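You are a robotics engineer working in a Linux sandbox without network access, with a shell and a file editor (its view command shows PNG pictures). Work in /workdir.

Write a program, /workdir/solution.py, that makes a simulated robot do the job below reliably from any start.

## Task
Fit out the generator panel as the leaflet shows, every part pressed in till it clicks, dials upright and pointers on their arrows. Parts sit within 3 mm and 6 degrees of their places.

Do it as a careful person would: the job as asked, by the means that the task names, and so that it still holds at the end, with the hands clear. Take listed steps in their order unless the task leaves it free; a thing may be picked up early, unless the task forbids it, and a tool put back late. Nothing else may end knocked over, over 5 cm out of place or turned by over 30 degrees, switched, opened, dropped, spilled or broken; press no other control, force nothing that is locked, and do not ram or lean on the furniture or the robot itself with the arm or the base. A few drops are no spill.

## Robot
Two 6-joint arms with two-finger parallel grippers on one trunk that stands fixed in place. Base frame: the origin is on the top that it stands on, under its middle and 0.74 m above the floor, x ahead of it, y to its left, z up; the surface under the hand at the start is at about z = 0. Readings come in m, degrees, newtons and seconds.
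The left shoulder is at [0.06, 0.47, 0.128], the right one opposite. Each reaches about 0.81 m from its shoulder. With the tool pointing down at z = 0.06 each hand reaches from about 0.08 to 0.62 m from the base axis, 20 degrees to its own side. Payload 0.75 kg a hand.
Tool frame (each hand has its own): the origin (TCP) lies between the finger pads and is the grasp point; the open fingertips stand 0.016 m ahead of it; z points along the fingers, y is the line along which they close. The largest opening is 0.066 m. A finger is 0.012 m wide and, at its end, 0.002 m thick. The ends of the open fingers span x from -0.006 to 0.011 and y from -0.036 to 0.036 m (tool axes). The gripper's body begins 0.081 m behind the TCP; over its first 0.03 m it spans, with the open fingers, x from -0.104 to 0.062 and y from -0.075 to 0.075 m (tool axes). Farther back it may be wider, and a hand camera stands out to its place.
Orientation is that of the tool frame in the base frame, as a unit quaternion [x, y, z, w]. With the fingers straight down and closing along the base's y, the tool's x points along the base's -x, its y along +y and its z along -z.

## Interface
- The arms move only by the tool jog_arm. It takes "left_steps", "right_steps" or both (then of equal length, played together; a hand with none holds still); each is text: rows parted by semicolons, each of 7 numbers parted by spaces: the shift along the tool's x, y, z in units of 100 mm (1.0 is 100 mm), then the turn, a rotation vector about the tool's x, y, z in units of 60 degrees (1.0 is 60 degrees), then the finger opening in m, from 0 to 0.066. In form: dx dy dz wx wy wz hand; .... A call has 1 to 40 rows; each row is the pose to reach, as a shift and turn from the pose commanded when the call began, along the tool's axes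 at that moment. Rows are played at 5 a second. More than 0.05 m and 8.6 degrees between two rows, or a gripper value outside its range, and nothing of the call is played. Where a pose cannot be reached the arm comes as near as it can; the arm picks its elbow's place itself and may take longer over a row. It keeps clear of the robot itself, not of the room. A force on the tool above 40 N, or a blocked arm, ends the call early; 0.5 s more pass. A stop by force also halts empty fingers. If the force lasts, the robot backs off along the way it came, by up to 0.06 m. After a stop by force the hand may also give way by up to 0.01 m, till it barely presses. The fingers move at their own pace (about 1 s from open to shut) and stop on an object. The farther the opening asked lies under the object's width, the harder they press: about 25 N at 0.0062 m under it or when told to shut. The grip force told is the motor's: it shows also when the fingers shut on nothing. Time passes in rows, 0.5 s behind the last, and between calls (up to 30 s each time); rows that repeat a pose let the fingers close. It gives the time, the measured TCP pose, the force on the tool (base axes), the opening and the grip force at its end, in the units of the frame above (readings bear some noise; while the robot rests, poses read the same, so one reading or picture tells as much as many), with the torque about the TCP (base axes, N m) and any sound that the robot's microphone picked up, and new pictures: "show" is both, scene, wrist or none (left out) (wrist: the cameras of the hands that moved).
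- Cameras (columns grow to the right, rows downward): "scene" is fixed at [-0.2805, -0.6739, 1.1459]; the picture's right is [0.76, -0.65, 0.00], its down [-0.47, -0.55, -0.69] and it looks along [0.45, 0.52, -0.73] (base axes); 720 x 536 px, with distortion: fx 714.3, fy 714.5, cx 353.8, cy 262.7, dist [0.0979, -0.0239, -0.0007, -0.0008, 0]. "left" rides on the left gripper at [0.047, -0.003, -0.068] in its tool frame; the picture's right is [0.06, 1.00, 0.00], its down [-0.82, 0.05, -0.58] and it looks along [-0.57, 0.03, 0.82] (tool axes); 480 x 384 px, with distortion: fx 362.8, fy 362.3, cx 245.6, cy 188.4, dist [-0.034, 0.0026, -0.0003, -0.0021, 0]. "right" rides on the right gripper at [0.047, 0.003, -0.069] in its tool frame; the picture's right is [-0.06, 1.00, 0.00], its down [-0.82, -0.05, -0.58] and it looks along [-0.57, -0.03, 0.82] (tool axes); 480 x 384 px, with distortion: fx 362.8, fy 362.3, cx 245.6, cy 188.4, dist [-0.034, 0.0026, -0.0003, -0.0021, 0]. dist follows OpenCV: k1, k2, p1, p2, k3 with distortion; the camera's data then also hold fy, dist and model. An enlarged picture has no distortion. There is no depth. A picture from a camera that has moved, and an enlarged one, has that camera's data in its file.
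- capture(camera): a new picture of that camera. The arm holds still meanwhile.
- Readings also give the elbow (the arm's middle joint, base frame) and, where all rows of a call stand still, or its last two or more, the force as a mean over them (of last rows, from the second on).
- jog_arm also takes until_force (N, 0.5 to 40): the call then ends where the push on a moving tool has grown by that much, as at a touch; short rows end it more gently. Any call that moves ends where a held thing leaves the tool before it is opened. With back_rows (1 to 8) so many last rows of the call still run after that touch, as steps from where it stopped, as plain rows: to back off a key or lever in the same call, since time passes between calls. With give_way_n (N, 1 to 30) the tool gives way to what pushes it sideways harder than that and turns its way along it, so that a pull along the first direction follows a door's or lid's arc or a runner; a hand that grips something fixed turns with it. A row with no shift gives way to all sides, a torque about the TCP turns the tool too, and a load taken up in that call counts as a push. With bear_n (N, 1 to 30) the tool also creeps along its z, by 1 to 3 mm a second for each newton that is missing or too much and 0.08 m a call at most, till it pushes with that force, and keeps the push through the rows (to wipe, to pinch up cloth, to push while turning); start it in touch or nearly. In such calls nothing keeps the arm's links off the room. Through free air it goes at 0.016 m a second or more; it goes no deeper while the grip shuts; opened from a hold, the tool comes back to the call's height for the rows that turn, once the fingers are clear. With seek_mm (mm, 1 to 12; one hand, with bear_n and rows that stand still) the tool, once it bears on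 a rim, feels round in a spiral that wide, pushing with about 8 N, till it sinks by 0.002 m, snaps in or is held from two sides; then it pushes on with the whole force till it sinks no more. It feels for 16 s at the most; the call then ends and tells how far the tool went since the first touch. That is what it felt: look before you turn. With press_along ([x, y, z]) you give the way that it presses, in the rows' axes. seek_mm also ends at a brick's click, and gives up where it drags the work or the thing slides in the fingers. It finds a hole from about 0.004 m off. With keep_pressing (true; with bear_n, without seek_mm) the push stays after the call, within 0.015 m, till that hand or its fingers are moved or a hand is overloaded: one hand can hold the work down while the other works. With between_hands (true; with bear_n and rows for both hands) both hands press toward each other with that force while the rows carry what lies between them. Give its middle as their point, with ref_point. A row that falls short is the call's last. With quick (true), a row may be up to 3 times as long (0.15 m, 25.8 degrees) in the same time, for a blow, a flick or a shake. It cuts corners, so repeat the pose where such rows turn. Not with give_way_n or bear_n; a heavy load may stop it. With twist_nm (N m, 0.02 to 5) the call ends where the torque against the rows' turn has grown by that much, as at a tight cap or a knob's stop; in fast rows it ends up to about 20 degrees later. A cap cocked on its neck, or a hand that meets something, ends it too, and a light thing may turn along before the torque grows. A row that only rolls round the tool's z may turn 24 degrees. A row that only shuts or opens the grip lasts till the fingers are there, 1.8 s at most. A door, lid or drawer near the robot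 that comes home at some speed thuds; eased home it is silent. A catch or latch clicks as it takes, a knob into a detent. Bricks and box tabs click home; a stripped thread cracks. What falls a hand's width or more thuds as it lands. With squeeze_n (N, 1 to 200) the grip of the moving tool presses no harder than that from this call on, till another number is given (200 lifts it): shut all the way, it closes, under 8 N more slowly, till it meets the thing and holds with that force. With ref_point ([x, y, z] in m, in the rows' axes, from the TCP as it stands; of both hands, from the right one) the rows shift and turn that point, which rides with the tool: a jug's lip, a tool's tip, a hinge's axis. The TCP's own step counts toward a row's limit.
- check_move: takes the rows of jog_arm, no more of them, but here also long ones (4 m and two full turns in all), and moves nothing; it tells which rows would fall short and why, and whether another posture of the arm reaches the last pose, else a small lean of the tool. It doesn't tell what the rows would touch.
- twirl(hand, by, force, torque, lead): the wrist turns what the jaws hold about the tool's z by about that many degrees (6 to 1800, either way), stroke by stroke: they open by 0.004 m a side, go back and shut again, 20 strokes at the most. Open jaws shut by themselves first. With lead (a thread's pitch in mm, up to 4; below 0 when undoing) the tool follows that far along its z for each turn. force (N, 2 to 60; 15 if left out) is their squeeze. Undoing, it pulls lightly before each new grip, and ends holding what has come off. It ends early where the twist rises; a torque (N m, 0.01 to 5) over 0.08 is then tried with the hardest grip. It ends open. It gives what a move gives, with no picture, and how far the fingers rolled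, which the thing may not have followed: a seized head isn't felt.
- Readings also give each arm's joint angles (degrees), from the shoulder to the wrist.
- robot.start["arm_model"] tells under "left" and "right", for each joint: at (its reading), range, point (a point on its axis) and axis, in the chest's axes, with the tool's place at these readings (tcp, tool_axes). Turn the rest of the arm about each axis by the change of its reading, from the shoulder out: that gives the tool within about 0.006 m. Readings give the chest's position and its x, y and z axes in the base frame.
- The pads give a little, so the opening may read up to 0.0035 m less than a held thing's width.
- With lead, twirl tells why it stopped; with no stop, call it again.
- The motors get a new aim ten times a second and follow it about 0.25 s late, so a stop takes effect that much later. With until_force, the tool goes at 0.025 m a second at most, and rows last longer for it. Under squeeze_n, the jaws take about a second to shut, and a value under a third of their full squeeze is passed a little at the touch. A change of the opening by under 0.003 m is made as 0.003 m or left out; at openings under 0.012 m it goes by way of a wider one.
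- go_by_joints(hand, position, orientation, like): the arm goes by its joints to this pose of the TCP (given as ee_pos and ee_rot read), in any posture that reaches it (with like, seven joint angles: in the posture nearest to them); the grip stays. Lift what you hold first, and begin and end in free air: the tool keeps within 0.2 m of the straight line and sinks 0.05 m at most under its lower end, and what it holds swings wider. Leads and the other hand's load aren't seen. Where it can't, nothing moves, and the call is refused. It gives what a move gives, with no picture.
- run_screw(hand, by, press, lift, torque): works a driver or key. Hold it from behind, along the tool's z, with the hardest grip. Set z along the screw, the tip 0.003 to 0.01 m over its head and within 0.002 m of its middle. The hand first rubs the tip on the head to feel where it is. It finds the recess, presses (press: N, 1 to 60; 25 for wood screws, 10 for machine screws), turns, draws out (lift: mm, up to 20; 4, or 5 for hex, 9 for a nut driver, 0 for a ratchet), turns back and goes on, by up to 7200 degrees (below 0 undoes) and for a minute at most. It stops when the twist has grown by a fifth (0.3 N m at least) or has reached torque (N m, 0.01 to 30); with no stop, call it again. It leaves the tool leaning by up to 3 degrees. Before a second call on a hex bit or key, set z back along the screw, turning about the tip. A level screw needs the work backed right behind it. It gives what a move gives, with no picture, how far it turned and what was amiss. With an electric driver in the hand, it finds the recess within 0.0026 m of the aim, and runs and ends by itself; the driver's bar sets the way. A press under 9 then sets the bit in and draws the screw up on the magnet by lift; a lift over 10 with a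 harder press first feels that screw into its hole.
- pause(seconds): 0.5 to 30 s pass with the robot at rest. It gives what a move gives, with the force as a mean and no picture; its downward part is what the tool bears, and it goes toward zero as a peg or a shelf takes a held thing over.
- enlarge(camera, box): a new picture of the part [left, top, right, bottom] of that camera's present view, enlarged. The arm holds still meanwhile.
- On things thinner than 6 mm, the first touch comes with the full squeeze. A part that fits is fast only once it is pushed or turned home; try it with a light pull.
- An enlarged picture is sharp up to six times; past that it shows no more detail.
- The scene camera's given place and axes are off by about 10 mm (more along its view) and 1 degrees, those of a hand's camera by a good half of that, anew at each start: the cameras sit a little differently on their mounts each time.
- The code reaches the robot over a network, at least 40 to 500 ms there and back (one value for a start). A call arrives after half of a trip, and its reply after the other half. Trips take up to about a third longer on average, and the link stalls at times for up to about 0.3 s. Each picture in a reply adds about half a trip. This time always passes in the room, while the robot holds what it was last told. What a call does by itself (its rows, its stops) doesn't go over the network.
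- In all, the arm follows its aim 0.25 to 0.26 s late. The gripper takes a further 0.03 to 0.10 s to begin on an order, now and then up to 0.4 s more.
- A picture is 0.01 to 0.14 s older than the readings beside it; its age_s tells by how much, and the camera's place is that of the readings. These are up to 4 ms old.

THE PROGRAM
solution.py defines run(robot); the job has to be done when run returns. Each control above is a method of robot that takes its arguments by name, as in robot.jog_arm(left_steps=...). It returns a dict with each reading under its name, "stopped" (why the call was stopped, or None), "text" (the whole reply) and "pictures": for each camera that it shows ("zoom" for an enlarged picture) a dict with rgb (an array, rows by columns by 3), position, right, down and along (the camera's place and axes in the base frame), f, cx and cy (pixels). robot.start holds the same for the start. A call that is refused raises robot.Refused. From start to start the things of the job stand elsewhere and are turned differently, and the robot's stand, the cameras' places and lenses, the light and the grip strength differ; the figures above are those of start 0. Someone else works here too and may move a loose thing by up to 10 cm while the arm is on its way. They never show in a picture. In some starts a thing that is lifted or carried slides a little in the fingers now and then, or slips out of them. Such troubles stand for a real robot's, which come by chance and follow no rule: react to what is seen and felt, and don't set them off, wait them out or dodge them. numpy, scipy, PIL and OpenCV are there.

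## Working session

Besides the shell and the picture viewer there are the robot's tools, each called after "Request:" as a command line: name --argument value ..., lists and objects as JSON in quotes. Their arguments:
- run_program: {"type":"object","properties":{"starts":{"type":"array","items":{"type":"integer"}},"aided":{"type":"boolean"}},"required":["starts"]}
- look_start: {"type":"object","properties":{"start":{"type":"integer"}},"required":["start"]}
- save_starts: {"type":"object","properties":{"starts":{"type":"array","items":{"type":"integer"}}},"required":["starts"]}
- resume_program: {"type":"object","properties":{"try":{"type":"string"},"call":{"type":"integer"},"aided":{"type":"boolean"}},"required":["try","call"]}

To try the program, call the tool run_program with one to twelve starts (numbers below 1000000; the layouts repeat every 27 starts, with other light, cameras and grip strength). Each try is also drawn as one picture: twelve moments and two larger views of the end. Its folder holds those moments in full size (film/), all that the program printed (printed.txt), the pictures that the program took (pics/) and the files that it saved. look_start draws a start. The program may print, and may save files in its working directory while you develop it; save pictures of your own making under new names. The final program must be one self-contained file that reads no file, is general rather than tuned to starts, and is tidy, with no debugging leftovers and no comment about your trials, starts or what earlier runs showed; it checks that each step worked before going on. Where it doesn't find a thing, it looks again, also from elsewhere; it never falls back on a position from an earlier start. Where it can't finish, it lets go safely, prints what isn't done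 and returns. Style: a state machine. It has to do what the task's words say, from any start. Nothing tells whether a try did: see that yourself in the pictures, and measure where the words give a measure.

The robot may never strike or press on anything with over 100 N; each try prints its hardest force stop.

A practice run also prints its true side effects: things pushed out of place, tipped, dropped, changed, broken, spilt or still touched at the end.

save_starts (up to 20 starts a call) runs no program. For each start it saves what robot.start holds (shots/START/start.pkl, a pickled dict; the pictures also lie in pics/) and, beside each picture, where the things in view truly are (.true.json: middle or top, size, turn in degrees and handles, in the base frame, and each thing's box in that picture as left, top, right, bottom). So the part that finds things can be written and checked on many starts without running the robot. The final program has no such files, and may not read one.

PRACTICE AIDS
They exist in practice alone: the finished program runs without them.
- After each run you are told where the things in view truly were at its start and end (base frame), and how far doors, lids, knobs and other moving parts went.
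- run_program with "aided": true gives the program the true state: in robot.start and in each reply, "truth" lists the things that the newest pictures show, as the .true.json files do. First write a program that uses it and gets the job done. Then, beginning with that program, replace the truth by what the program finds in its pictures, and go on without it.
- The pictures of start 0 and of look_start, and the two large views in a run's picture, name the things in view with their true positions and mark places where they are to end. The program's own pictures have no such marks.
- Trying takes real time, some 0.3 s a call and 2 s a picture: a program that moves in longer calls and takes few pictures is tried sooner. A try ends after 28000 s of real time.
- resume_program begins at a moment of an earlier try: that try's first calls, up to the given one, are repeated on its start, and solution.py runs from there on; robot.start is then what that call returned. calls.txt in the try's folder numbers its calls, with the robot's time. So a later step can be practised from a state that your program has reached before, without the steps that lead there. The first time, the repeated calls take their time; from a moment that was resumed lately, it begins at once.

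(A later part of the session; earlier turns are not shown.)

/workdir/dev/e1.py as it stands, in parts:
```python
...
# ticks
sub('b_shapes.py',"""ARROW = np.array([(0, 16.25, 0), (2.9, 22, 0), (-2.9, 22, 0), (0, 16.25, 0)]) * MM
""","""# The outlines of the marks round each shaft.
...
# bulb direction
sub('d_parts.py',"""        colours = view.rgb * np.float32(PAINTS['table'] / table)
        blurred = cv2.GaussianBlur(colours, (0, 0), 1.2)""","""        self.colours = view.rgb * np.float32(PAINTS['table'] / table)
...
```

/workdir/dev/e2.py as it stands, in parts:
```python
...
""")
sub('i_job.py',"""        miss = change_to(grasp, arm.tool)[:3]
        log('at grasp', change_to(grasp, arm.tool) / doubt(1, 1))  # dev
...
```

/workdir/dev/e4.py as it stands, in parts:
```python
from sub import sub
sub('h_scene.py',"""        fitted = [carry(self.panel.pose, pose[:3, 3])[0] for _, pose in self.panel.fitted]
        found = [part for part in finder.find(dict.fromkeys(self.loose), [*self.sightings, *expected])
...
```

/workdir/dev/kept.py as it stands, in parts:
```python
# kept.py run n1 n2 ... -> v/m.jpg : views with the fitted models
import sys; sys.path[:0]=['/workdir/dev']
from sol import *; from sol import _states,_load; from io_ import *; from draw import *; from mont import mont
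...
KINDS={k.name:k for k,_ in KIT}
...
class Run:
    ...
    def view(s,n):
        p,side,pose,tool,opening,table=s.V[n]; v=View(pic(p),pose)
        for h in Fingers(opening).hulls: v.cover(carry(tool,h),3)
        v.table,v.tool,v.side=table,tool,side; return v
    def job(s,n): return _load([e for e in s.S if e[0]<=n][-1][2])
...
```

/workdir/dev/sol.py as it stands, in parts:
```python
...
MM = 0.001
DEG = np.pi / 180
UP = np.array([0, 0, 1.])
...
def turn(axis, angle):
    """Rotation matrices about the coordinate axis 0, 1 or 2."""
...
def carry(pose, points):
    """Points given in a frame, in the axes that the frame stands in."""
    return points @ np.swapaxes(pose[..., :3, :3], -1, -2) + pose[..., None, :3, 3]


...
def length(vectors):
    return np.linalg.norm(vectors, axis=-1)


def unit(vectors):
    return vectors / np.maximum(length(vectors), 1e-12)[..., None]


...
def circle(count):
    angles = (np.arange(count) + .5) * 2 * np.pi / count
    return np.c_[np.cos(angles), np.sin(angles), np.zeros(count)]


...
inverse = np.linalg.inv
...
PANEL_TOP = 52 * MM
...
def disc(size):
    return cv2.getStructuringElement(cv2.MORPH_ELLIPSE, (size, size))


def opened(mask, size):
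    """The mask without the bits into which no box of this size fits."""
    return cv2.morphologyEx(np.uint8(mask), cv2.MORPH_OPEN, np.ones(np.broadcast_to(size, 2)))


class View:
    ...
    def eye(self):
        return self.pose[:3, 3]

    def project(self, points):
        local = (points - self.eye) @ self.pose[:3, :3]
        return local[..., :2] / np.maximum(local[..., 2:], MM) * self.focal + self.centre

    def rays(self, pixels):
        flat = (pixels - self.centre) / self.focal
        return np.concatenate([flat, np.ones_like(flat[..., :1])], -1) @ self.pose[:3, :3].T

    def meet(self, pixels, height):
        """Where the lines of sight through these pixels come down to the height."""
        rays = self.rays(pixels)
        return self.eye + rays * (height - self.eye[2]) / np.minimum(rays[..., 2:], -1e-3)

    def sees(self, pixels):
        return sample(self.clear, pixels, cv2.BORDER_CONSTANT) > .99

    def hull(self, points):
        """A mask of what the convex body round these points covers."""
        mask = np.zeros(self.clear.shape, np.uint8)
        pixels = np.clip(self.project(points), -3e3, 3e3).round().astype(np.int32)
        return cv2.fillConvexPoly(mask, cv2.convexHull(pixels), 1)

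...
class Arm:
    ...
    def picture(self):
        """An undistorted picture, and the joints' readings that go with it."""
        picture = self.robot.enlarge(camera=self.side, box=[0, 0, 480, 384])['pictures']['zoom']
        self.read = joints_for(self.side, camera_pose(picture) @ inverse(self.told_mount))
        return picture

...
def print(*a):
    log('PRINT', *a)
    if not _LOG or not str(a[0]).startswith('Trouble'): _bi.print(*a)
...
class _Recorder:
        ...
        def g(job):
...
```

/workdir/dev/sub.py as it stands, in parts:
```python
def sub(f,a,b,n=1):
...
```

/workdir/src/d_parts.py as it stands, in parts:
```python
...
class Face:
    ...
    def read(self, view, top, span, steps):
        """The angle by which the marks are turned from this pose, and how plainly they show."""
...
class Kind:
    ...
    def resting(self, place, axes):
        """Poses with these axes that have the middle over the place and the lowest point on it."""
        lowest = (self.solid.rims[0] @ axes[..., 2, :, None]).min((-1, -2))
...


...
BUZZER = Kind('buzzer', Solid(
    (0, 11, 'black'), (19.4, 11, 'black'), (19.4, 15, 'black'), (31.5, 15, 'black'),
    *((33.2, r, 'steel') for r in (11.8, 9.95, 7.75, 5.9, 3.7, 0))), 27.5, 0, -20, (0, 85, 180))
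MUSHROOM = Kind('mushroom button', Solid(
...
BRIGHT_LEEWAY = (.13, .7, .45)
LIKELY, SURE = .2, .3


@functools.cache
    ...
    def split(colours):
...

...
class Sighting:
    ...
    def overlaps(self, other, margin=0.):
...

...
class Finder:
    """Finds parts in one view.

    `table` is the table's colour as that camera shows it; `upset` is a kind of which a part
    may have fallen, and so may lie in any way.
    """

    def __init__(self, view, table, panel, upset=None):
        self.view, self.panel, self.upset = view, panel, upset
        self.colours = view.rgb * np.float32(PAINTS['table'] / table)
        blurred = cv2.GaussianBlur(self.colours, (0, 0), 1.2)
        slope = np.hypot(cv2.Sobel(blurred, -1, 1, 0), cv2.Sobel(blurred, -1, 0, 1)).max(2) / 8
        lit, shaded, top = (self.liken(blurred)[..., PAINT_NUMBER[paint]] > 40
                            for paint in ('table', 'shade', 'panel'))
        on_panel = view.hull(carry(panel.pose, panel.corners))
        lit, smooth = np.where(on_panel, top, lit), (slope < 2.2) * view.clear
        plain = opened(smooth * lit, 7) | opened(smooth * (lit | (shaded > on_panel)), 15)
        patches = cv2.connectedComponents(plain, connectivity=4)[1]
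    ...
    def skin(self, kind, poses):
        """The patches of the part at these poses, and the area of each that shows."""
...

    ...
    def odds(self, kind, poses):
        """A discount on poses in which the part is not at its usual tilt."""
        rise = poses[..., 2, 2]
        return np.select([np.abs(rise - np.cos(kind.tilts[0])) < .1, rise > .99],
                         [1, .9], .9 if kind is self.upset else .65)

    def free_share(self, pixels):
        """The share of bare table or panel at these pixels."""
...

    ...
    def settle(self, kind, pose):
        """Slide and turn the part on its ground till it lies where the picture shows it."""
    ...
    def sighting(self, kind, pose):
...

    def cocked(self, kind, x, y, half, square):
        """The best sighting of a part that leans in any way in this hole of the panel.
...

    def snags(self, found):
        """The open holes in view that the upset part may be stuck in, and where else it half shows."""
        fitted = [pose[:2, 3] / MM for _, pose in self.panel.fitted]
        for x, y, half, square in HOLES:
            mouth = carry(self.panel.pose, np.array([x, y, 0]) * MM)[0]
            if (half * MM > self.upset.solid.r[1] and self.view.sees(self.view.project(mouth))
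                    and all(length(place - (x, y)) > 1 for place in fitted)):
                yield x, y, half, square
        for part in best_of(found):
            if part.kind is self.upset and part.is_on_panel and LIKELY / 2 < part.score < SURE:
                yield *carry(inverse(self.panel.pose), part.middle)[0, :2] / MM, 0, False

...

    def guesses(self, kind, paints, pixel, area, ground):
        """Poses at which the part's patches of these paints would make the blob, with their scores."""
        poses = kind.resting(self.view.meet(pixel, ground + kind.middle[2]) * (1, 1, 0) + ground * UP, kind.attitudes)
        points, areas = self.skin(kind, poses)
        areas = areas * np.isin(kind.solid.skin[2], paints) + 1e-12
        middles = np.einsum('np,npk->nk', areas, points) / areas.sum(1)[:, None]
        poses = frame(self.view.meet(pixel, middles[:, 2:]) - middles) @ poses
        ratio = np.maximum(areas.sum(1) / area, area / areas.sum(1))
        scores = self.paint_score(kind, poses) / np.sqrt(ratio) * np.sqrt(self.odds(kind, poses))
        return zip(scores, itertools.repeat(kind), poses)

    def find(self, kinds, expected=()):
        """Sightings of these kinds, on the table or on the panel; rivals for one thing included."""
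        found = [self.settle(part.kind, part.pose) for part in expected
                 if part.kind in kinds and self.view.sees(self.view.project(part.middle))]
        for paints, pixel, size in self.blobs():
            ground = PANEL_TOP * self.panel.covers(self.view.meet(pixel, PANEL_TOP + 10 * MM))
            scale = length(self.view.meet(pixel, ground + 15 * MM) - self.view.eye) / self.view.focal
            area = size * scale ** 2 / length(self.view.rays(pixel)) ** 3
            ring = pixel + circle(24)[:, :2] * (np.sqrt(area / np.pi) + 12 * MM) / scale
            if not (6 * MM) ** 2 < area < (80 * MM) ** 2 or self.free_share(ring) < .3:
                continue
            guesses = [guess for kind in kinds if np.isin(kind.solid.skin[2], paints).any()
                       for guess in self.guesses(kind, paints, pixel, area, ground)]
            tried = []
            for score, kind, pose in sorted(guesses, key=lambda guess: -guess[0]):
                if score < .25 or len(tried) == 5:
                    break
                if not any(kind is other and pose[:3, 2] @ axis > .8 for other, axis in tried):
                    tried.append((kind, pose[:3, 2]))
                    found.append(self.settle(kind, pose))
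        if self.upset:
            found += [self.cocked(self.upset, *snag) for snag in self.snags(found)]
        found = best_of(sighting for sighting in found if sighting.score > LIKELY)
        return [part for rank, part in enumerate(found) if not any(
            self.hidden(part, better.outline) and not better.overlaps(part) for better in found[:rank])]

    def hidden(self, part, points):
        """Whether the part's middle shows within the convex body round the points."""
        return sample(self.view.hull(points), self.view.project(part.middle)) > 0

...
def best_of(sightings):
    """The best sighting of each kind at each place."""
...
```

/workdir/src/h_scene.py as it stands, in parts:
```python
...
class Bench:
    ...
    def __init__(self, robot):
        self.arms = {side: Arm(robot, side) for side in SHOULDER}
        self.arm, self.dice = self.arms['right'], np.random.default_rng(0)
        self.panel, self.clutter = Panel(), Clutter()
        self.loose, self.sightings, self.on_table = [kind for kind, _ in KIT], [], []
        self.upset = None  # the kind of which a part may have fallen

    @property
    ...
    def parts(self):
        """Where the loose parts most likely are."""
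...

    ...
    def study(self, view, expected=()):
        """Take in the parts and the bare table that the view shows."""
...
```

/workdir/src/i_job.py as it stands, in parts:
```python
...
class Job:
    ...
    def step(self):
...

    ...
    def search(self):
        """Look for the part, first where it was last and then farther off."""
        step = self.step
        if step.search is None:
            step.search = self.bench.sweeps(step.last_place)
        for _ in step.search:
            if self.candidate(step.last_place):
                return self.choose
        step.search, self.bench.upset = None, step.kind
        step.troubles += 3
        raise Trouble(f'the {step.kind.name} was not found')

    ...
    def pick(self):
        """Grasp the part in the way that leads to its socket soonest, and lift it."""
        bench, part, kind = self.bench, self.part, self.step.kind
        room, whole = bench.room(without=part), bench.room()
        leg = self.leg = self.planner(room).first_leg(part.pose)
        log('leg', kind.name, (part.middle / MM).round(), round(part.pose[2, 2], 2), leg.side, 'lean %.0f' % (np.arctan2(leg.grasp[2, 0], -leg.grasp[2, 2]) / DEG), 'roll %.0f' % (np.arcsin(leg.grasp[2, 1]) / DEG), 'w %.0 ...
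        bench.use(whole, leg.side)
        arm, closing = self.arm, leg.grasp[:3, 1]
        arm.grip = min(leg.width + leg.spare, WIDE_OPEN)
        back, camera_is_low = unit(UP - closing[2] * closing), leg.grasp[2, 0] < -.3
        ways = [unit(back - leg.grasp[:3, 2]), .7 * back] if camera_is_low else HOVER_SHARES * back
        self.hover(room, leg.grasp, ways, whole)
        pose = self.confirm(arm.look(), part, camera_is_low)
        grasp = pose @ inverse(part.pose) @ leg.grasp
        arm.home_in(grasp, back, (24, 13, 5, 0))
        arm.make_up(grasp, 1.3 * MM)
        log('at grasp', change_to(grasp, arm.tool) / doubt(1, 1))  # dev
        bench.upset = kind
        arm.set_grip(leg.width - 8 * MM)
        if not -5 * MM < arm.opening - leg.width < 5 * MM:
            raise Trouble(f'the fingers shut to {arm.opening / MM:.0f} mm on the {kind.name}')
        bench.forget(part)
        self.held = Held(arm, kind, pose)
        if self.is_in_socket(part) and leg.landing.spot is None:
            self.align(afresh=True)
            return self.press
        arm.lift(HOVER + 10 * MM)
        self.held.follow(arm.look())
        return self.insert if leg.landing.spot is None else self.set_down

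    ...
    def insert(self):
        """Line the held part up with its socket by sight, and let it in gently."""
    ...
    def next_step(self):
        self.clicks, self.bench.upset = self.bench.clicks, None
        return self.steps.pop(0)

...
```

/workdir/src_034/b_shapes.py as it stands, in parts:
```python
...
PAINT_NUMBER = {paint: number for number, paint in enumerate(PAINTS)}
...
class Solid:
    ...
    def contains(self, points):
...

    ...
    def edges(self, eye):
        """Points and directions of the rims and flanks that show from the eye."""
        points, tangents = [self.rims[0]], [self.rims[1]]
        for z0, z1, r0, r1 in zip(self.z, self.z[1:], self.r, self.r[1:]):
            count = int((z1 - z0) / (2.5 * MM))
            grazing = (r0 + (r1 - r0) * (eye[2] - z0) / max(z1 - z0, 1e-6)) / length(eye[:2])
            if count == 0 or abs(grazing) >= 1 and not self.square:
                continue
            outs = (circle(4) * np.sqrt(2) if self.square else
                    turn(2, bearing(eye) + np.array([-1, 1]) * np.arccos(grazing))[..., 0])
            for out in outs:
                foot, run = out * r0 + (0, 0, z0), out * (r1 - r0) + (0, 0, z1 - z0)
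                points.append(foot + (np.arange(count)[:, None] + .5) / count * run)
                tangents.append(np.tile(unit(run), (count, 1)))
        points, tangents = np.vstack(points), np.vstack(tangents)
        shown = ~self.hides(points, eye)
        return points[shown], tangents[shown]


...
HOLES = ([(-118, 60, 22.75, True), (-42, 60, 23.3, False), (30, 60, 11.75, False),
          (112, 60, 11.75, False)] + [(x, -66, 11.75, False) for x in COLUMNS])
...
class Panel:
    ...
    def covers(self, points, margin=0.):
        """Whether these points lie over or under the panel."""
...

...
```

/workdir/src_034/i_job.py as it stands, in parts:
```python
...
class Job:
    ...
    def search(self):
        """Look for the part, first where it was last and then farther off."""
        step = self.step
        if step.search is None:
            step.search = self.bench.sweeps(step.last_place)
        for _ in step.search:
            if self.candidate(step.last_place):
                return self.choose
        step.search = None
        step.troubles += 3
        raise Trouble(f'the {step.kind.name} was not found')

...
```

```bash
cd /workdir; cat > /tmp/e.py <<'E'
import sys; sys.path.insert(0,'/workdir/dev')
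from sub import sub
sub('b_shapes.py','''        points, tangents = [self.rims[0]], [self.rims[1]]
        for z0''','''        on_face = self.contains(self.rims[0] * (1.1, 1.1, 1) - MM / 10 * UP)
        plain = ~on_face | (unit(eye - self.height * UP)[2] > .5)
        points, tangents = [self.rims[0][plain]], [self.rims[1][plain]]
        for z0''')
E
python3 /tmp/e.py; python3 dev/build.py "dict(until=2600)"; cd dev; python3 -c "
from kept import *
for k in KINDS.values():
    r=k.solid.rims[0]; m=k.solid.contains(r*(1.1,1.1,1)-MM/10*UP); print(k.name,sorted(set(zip((r[m,2]/MM).round(1).tolist(),((np.abs(r[m,:2]).max(1) if k.solid.square else length(r[m,:2]))/MM).round(1).tolist()))))
"; python3 t_on.py 035_14 buzzer 456 78 14 274 560 | cut -c1-150 | head -10; python3 t_on.py 035_23 buzzer 491 200 14 386 600 | cut -c1-150 | head -10
```

```text
2418 lines
speed meter []
oil gauge []
buzzer [(33.2, 3.7), (33.2, 5.9), (33.2, 7.7), (33.2, 7.8), (33.2, 9.9), (33.2, 10.0)]
mushroom button []
bulb []
white lens []
green lens []
orange lens []
red lens []
blue button []
green button []
red button []
yellow button []
black knob [(1.5, 12.1)]
grey knob [(1.5, 12.1)]
279 left found [] | best 0.19 rise 0.09 paint 0.86 edges 0.25 [458.  79.  15.] [0.56 0.83 0.09] 2.5s
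281 left found [] | best 0.23 rise 0.09 paint 0.93 edges 0.34 [458.  79.  15.] [0.56 0.83 0.09] 1.9s
285 left found [] | best 0.06 rise 0.09 paint 0.37 edges 0.22 [450.  79.  15.] [-0.86  0.5   0.09] 0.6s
287 left found [] | best 0.14 rise 0.09 paint 0.70 edges 0.29 [455.  83.  15.] [0.51 0.86 0.09] 1.7s
289 left found [] | best 0.09 rise 0.09 paint 0.57 edges 0.34 [457.  81.  15.] [0.51 0.85 0.09] 1.3s
291 left found [] | best 0.17 rise 0.09 paint 0.66 edges 0.47 [456.  80.  15.] [0.56 0.83 0.09] 0.3s
293 left found [] | best 0.11 rise 0.09 paint 0.60 edges 0.51 [456.  80.  15.] [0.56 0.82 0.09] 0.4s
299 left found [] | best 0.13 rise 0.09 paint 0.84 edges 0.27 [466.  87.  15.] [ 0.06 -0.99  0.09] 0.6s
305 left found [] | best 0.12 rise 0.09 paint 0.72 edges 0.27 [455.  82.  15.] [0.49 0.87 0.09] 1.5s
308 left found [] | best 0.15 rise 0.09 paint 0.87 edges 0.23 [462.  79.  15.] [-0.97  0.22  0.09] 0.1s
407 left found [] | best 0.08 rise 0.09 paint 0.76 edges 0.19 [492. 203.  15.] [-0.94  0.33  0.09] 0.2s
411 left found [] | best 0.08 rise 0.09 paint 0.45 edges 0.21 [492. 202.  15.] [-0.88 -0.47  0.09] 0.6s
415 left found [] | best 0.21 rise 0.09 paint 0.81 edges 0.30 [491. 206.  15.] [-0.32 -0.94  0.09] 0.5s
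427 left found [] | best 0.09 rise 0.09 paint 0.82 edges 0.17 [489. 206.  15.] [-0.34 -0.94  0.09] 1.9s
431 left found [] | best 0.04 rise 0.09 paint 0.54 edges 0.18 [496. 210.  15.] [-0.98  0.15  0.09] 0.2s
463 left found [] | best 0.13 rise 0.09 paint 0.88 edges 0.22 [491. 208.  15.] [-0.31 -0.95  0.09] 0.2s
484 left found [] | best 0.15 rise 0.09 paint 0.89 edges 0.26 [491. 208.  15.] [-0.47 -0.88  0.09] 0.2s
497 right found [] | best 0.15 rise 0.09 paint 0.77 edges 0.32 [491. 206.  15.] [-0.4  -0.91  0.09] 3.0s
502 left found [] | best 0.11 rise 0.09 paint 0.73 edges 0.26 [491. 205.  15.] [-0.36 -0.93  0.09] 2.4s
504 left found [] | best 0.08 rise 0.09 paint 0.82 edges 0.13 [491. 207.  15.] [-0.66 -0.74  0.09] 0.3s
```

```bash
cd /workdir/dev; cat > t_buz.py <<'E'
from kept import *
for r,n0,n1,at in (('035_14',274,560,(457,79,14)),('035_23',386,600,(491,205,14)),('035_12',301,317,(360,206,66)),('034_5',277,681,(359,368,14)),('035_6',246,266,(486,244,15))):
    R=Run(glob.glob('/workdir/runs/%s_start%s'%tuple(r.split('_')))[0]); at=np.array(at)*MM; out=[]; 
    for n in sorted(R.V):
        if not n0<=n<=n1 or len(out)>5: continue
        v=R.view(n)
        if not v.sees(v.project(at+.02*circle(8))).all(): continue
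        b=R.job(n).bench; F=Finder(v,v.table,b.panel,BUZZER); row=[]
        for tilt in (74,78,85,90):
            G=[F.settle(BUZZER,p) for p in BUZZER.resting(at*(1,1,0)+PANEL_TOP*(at[2]>.05)*UP,turn(2,np.arange(0,360,45)*DEG)@turn(1,tilt*DEG))]; g=max(G,key=lambda s:s.score); row.append(g.score)
        out.append(row)
    print(r,np.mean(out,0),np.max(out,0))
E
python3 t_buz.py
```

```text
035_14 [0.19 0.18 0.18 0.15] [0.26 0.24 0.24 0.23]
035_23 [0.17 0.18 0.16 0.15] [0.25 0.26 0.23 0.23]
035_12 [0.38 0.41 0.32 0.24] [0.39 0.41 0.32 0.25]
034_5 [0.29 0.3  0.26 0.25] [0.37 0.41 0.39 0.35]
035_6 [0.34 0.41 0.29 0.26] [0.39 0.51 0.44 0.43]
```

```bash
cd /workdir; cat > /tmp/e.py <<'E'
import sys; sys.path.insert(0,'/workdir/dev')
from sub import sub
sub('b_shapes.py','''        on_face = self.contains(self.rims[0] * (1.1, 1.1, 1) - MM / 10 * UP)
        plain = ~on_face | (unit(eye - self.height * UP)[2] > .5)
        points, tangents = [self.rims[0][plain]], [self.rims[1][plain]]
''','''        points, tangents = [self.rims[0]], [self.rims[1]]
''')
sub('d_parts.py','27.5, 0, -20, (0, 85, 180))','27.5, 0, -20, (0, 78, 180))')
sub('d_parts.py','''    `table` is the table's colour as that camera shows it; `upset` is a kind of which a part
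    may have fallen, and so may lie in any way.
    """

    def __init__(self, view, table, panel, upset=None):
        self.view, self.panel, self.upset = view, panel, upset
''','''    `table` is the table's colour as that camera shows it. `upset` holds the kinds of which a
    part may have fallen, each with the odds that it lies at an unusual tilt.
    """

    def __init__(self, view, table, panel, upset=()):
        self.view, self.panel, self.upset = view, panel, dict(upset)
''')
sub('d_parts.py','''        return np.select([np.abs(rise - np.cos(kind.tilts[0])) < .1, rise > .99],
                         [1, .9], .9 if kind is self.upset else .65)''','''        usual = np.select([np.abs(rise - np.cos(kind.tilts[0])) < .1, rise > .99], [1, .9])
        return np.maximum(usual, self.upset.get(kind, LOW_ODDS))''')
sub('d_parts.py','LIKELY, SURE = .2, .3\n','LIKELY, SURE = .2, .3\nLOW_ODDS, MORE_ODDS = .65, .25\n')
s=open('/workdir/src/d_parts.py').read()
a=s.index('    def snags(self'); b=s.index('    def hidden(self')
s=s[:a]+'''    def snags(self, kind, found):
        """The open holes in view that such a part may be stuck in, and where else it half shows."""
        fitted = [pose[:2, 3] / MM for _, pose in self.panel.fitted]
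        for x, y, half, square in HOLES:
            mouth = carry(self.panel.pose, np.array([x, y, 0]) * MM)[0]
            if (half * MM > kind.solid.r[1] and self.view.sees(self.view.project(mouth))
                    and all(length(place - (x, y)) > 1 for place in fitted)):
                yield x, y, half, square
        for part in best_of(found):
            if part.kind is kind and part.is_on_panel and LIKELY / 2 < part.score < SURE:
                yield *carry(inverse(self.panel.pose), part.middle)[0, :2] / MM, 0, False

    def blobs(self, region):
        """Patches of one paint, or of anything but table: the paint's numbers, middle and area."""
        masks = [(list(PAINT_NUMBER.values()), self.bare == 0)]
        masks += [([PAINT_NUMBER[paint]], self.likeness[..., PAINT_NUMBER[paint]] > 90)
                  for paint in ('black', 'white', 'red', 'orange', 'yellow', 'green', 'blue')]
        bridge = 2 * int(5 * MM * self.view.focal / self.view.eye[2]) + 1
        for paints, mask in masks:
            mask = cv2.morphologyEx(opened(mask * region, 3), cv2.MORPH_CLOSE, disc(bridge))
            for contour in cv2.findContours(mask, cv2.RETR_LIST, cv2.CHAIN_APPROX_SIMPLE)[0]:
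                moments = cv2.moments(contour)
                if moments['m00'] > 25 and cv2.contourArea(contour, True) < 0:
                    yield paints, np.array([moments['m10'], moments['m01']]) / moments['m00'], moments['m00']

'''+s[s.index('    def guesses(self'):s.index('    def find(self')]+'''    def explain(self, kinds, region):
        """Sightings of these kinds that may account for the blobs in this region of the picture."""
        for paints, pixel, size in self.blobs(region):
            ground = PANEL_TOP * self.panel.covers(self.view.meet(pixel, PANEL_TOP + 10 * MM))
            scale = length(self.view.meet(pixel, ground + 15 * MM) - self.view.eye) / self.view.focal
            area = size * scale ** 2 / length(self.view.rays(pixel)) ** 3
            ring = pixel + circle(24)[:, :2] * (np.sqrt(area / np.pi) + 12 * MM) / scale
            if not (6 * MM) ** 2 < area < (80 * MM) ** 2 or self.free_share(ring) < .3:
                continue
            guesses = [guess for kind in kinds if np.isin(kind.solid.skin[2], paints).any()
                       for guess in self.guesses(kind, paints, pixel, area, ground)]
            tried = []
            for score, kind, pose in sorted(guesses, key=lambda guess: -guess[0]):
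                if score < .25 or len(tried) == 5:
                    break
                if not any(kind is other and pose[:3, 2] @ axis > .8 for other, axis in tried):
                    tried.append((kind, pose[:3, 2]))
                    yield self.settle(kind, pose)

    def find(self, kinds, expected=()):
        """Sightings of these kinds, on the table or on the panel; rivals for one thing included."""
        found = [self.settle(part.kind, part.pose) for part in expected
                 if part.kind in kinds and self.view.sees(self.view.project(part.middle))]
        found += self.explain(kinds, self.view.clear)
        for kind in self.upset:
            others = sum(self.view.hull(part.outline) for part in found
                         if part.kind is not kind and part.score > SURE)
            found += self.explain([kind], self.view.clear * (others == 0))
            found += [self.cocked(kind, *snag) for snag in self.snags(kind, found)]
        found = best_of(sighting for sighting in found if sighting.score > LIKELY)
        return [part for rank, part in enumerate(found) if not any(
            self.hidden(part, better.outline) and not better.overlaps(part) for better in found[:rank])]

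'''+s[b:]
open('/workdir/src/d_parts.py','w').write(s)
sub('h_scene.py',"        self.upset = None  # the kind of which a part may have fallen\n","        self.upset = {}  # the odds that the part in work has fallen, by its kind\n")
sub('i_job.py','''        step.search, self.bench.upset = None, step.kind
''','''        step.search = None
        self.bench.upset[step.kind] = self.bench.upset.get(step.kind, LOW_ODDS) + MORE_ODDS
''')
sub('i_job.py','        bench.upset = kind\n','        bench.upset[kind] = LOW_ODDS + MORE_ODDS\n')
sub('i_job.py','self.bench.clicks, None\n','self.bench.clicks, {}\n')
E
python3 /tmp/e.py; python3 dev/build.py "dict(until=2600)"; cd dev; cat > t_lost.py <<'E'
from kept import *; import time
# replay of the search views with the present finder: the best sighting of the lost part in each, * = at the right place
C=[('035_14','buzzer',274,420,(457,79,14)),('035_23','buzzer',386,492,(491,205,14)),('034_5','buzzer',277,396,(359,368,14)),('034_0','mush',404,516,(513,-255,17)),('034_3','gauge',232,353,(175,-181,22)),('035_7','meter',122,240,(371,265,69)),('035_16','gauge',565,670,(382,144,63))]
odds=float(sys.argv[1])
for r,k,n0,n1,at in C[int(sys.argv[2])::2]:
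    R=Run(glob.glob('/workdir/runs/%s_start%s'%tuple(r.split('_')))[0]); at=np.array(at)*MM; out=[]; kind=[x for n,x in KINDS.items() if k in n][0]
    b=R.job(n0+4).bench; b.upset={kind:odds}; t0=time.time(); cnt=0
    for n in sorted(R.V):
        if not n0<=n<=n1: continue
        v=R.view(n); b.arm=b.arms[v.side]; cnt+=1
        found=b.study(v)[0]
        out+=['%d:%.2f%s'%(n,s.score,'*' if length(s.middle-at)<.015 else '(%d,%d,%d)'%tuple(s.middle/MM)) for s in found if s.kind is kind and s in b.parts()]
    print(r,k,*out,'| %.1fs a view'%((time.time()-t0)/cnt),flush=True)
E
python3 t_lost.py .9 0 > /tmp/a & python3 t_lost.py .9 1; wait; cat /tmp/a
```

```text
2425 lines
035_23 buzzer 449:0.23(482,-267,14) | 1.8s a view
034_0 mush 423:0.24* 430:0.21* | 1.1s a view
035_7 meter 129:0.31* 131:0.38* | 1.8s a view
035_14 buzzer 281:0.21* 291:0.20* 301:0.21(203,102,14) 308:0.20* 323:0.23* 347:0.21(495,-284,14) 362:0.22(470,275,16) | 1.8s a view
034_5 buzzer 285:0.30* 287:0.32* 289:0.38* | 1.9s a view
034_3 gauge 239:0.36* 241:0.38* 243:0.35* 249:0.27* 255:0.35* 262:0.37* 264:0.37* 266:0.30* 268:0.29* 270:0.32* 275:0.38* 277:0.35* 279:0.33* 282:0.42* | 1.1s a view
035_16 gauge 570:0.31* 572:0.31* | 1.6s a view
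```

```bash
cd /workdir && ls && wc -l src/*.py
```

```text
dev
pics
runs
shots
solution.py
src
src_027
src_031
src_033
src_034
start0
v
   145 src/a_geometry.py
   196 src/b_shapes.py
   235 src/c_view.py
   418 src/d_parts.py
   159 src/e_room.py
   240 src/f_arm.py
   200 src/g_plan.py
   212 src/h_scene.py
   510 src/i_job.py
  2315 total
```

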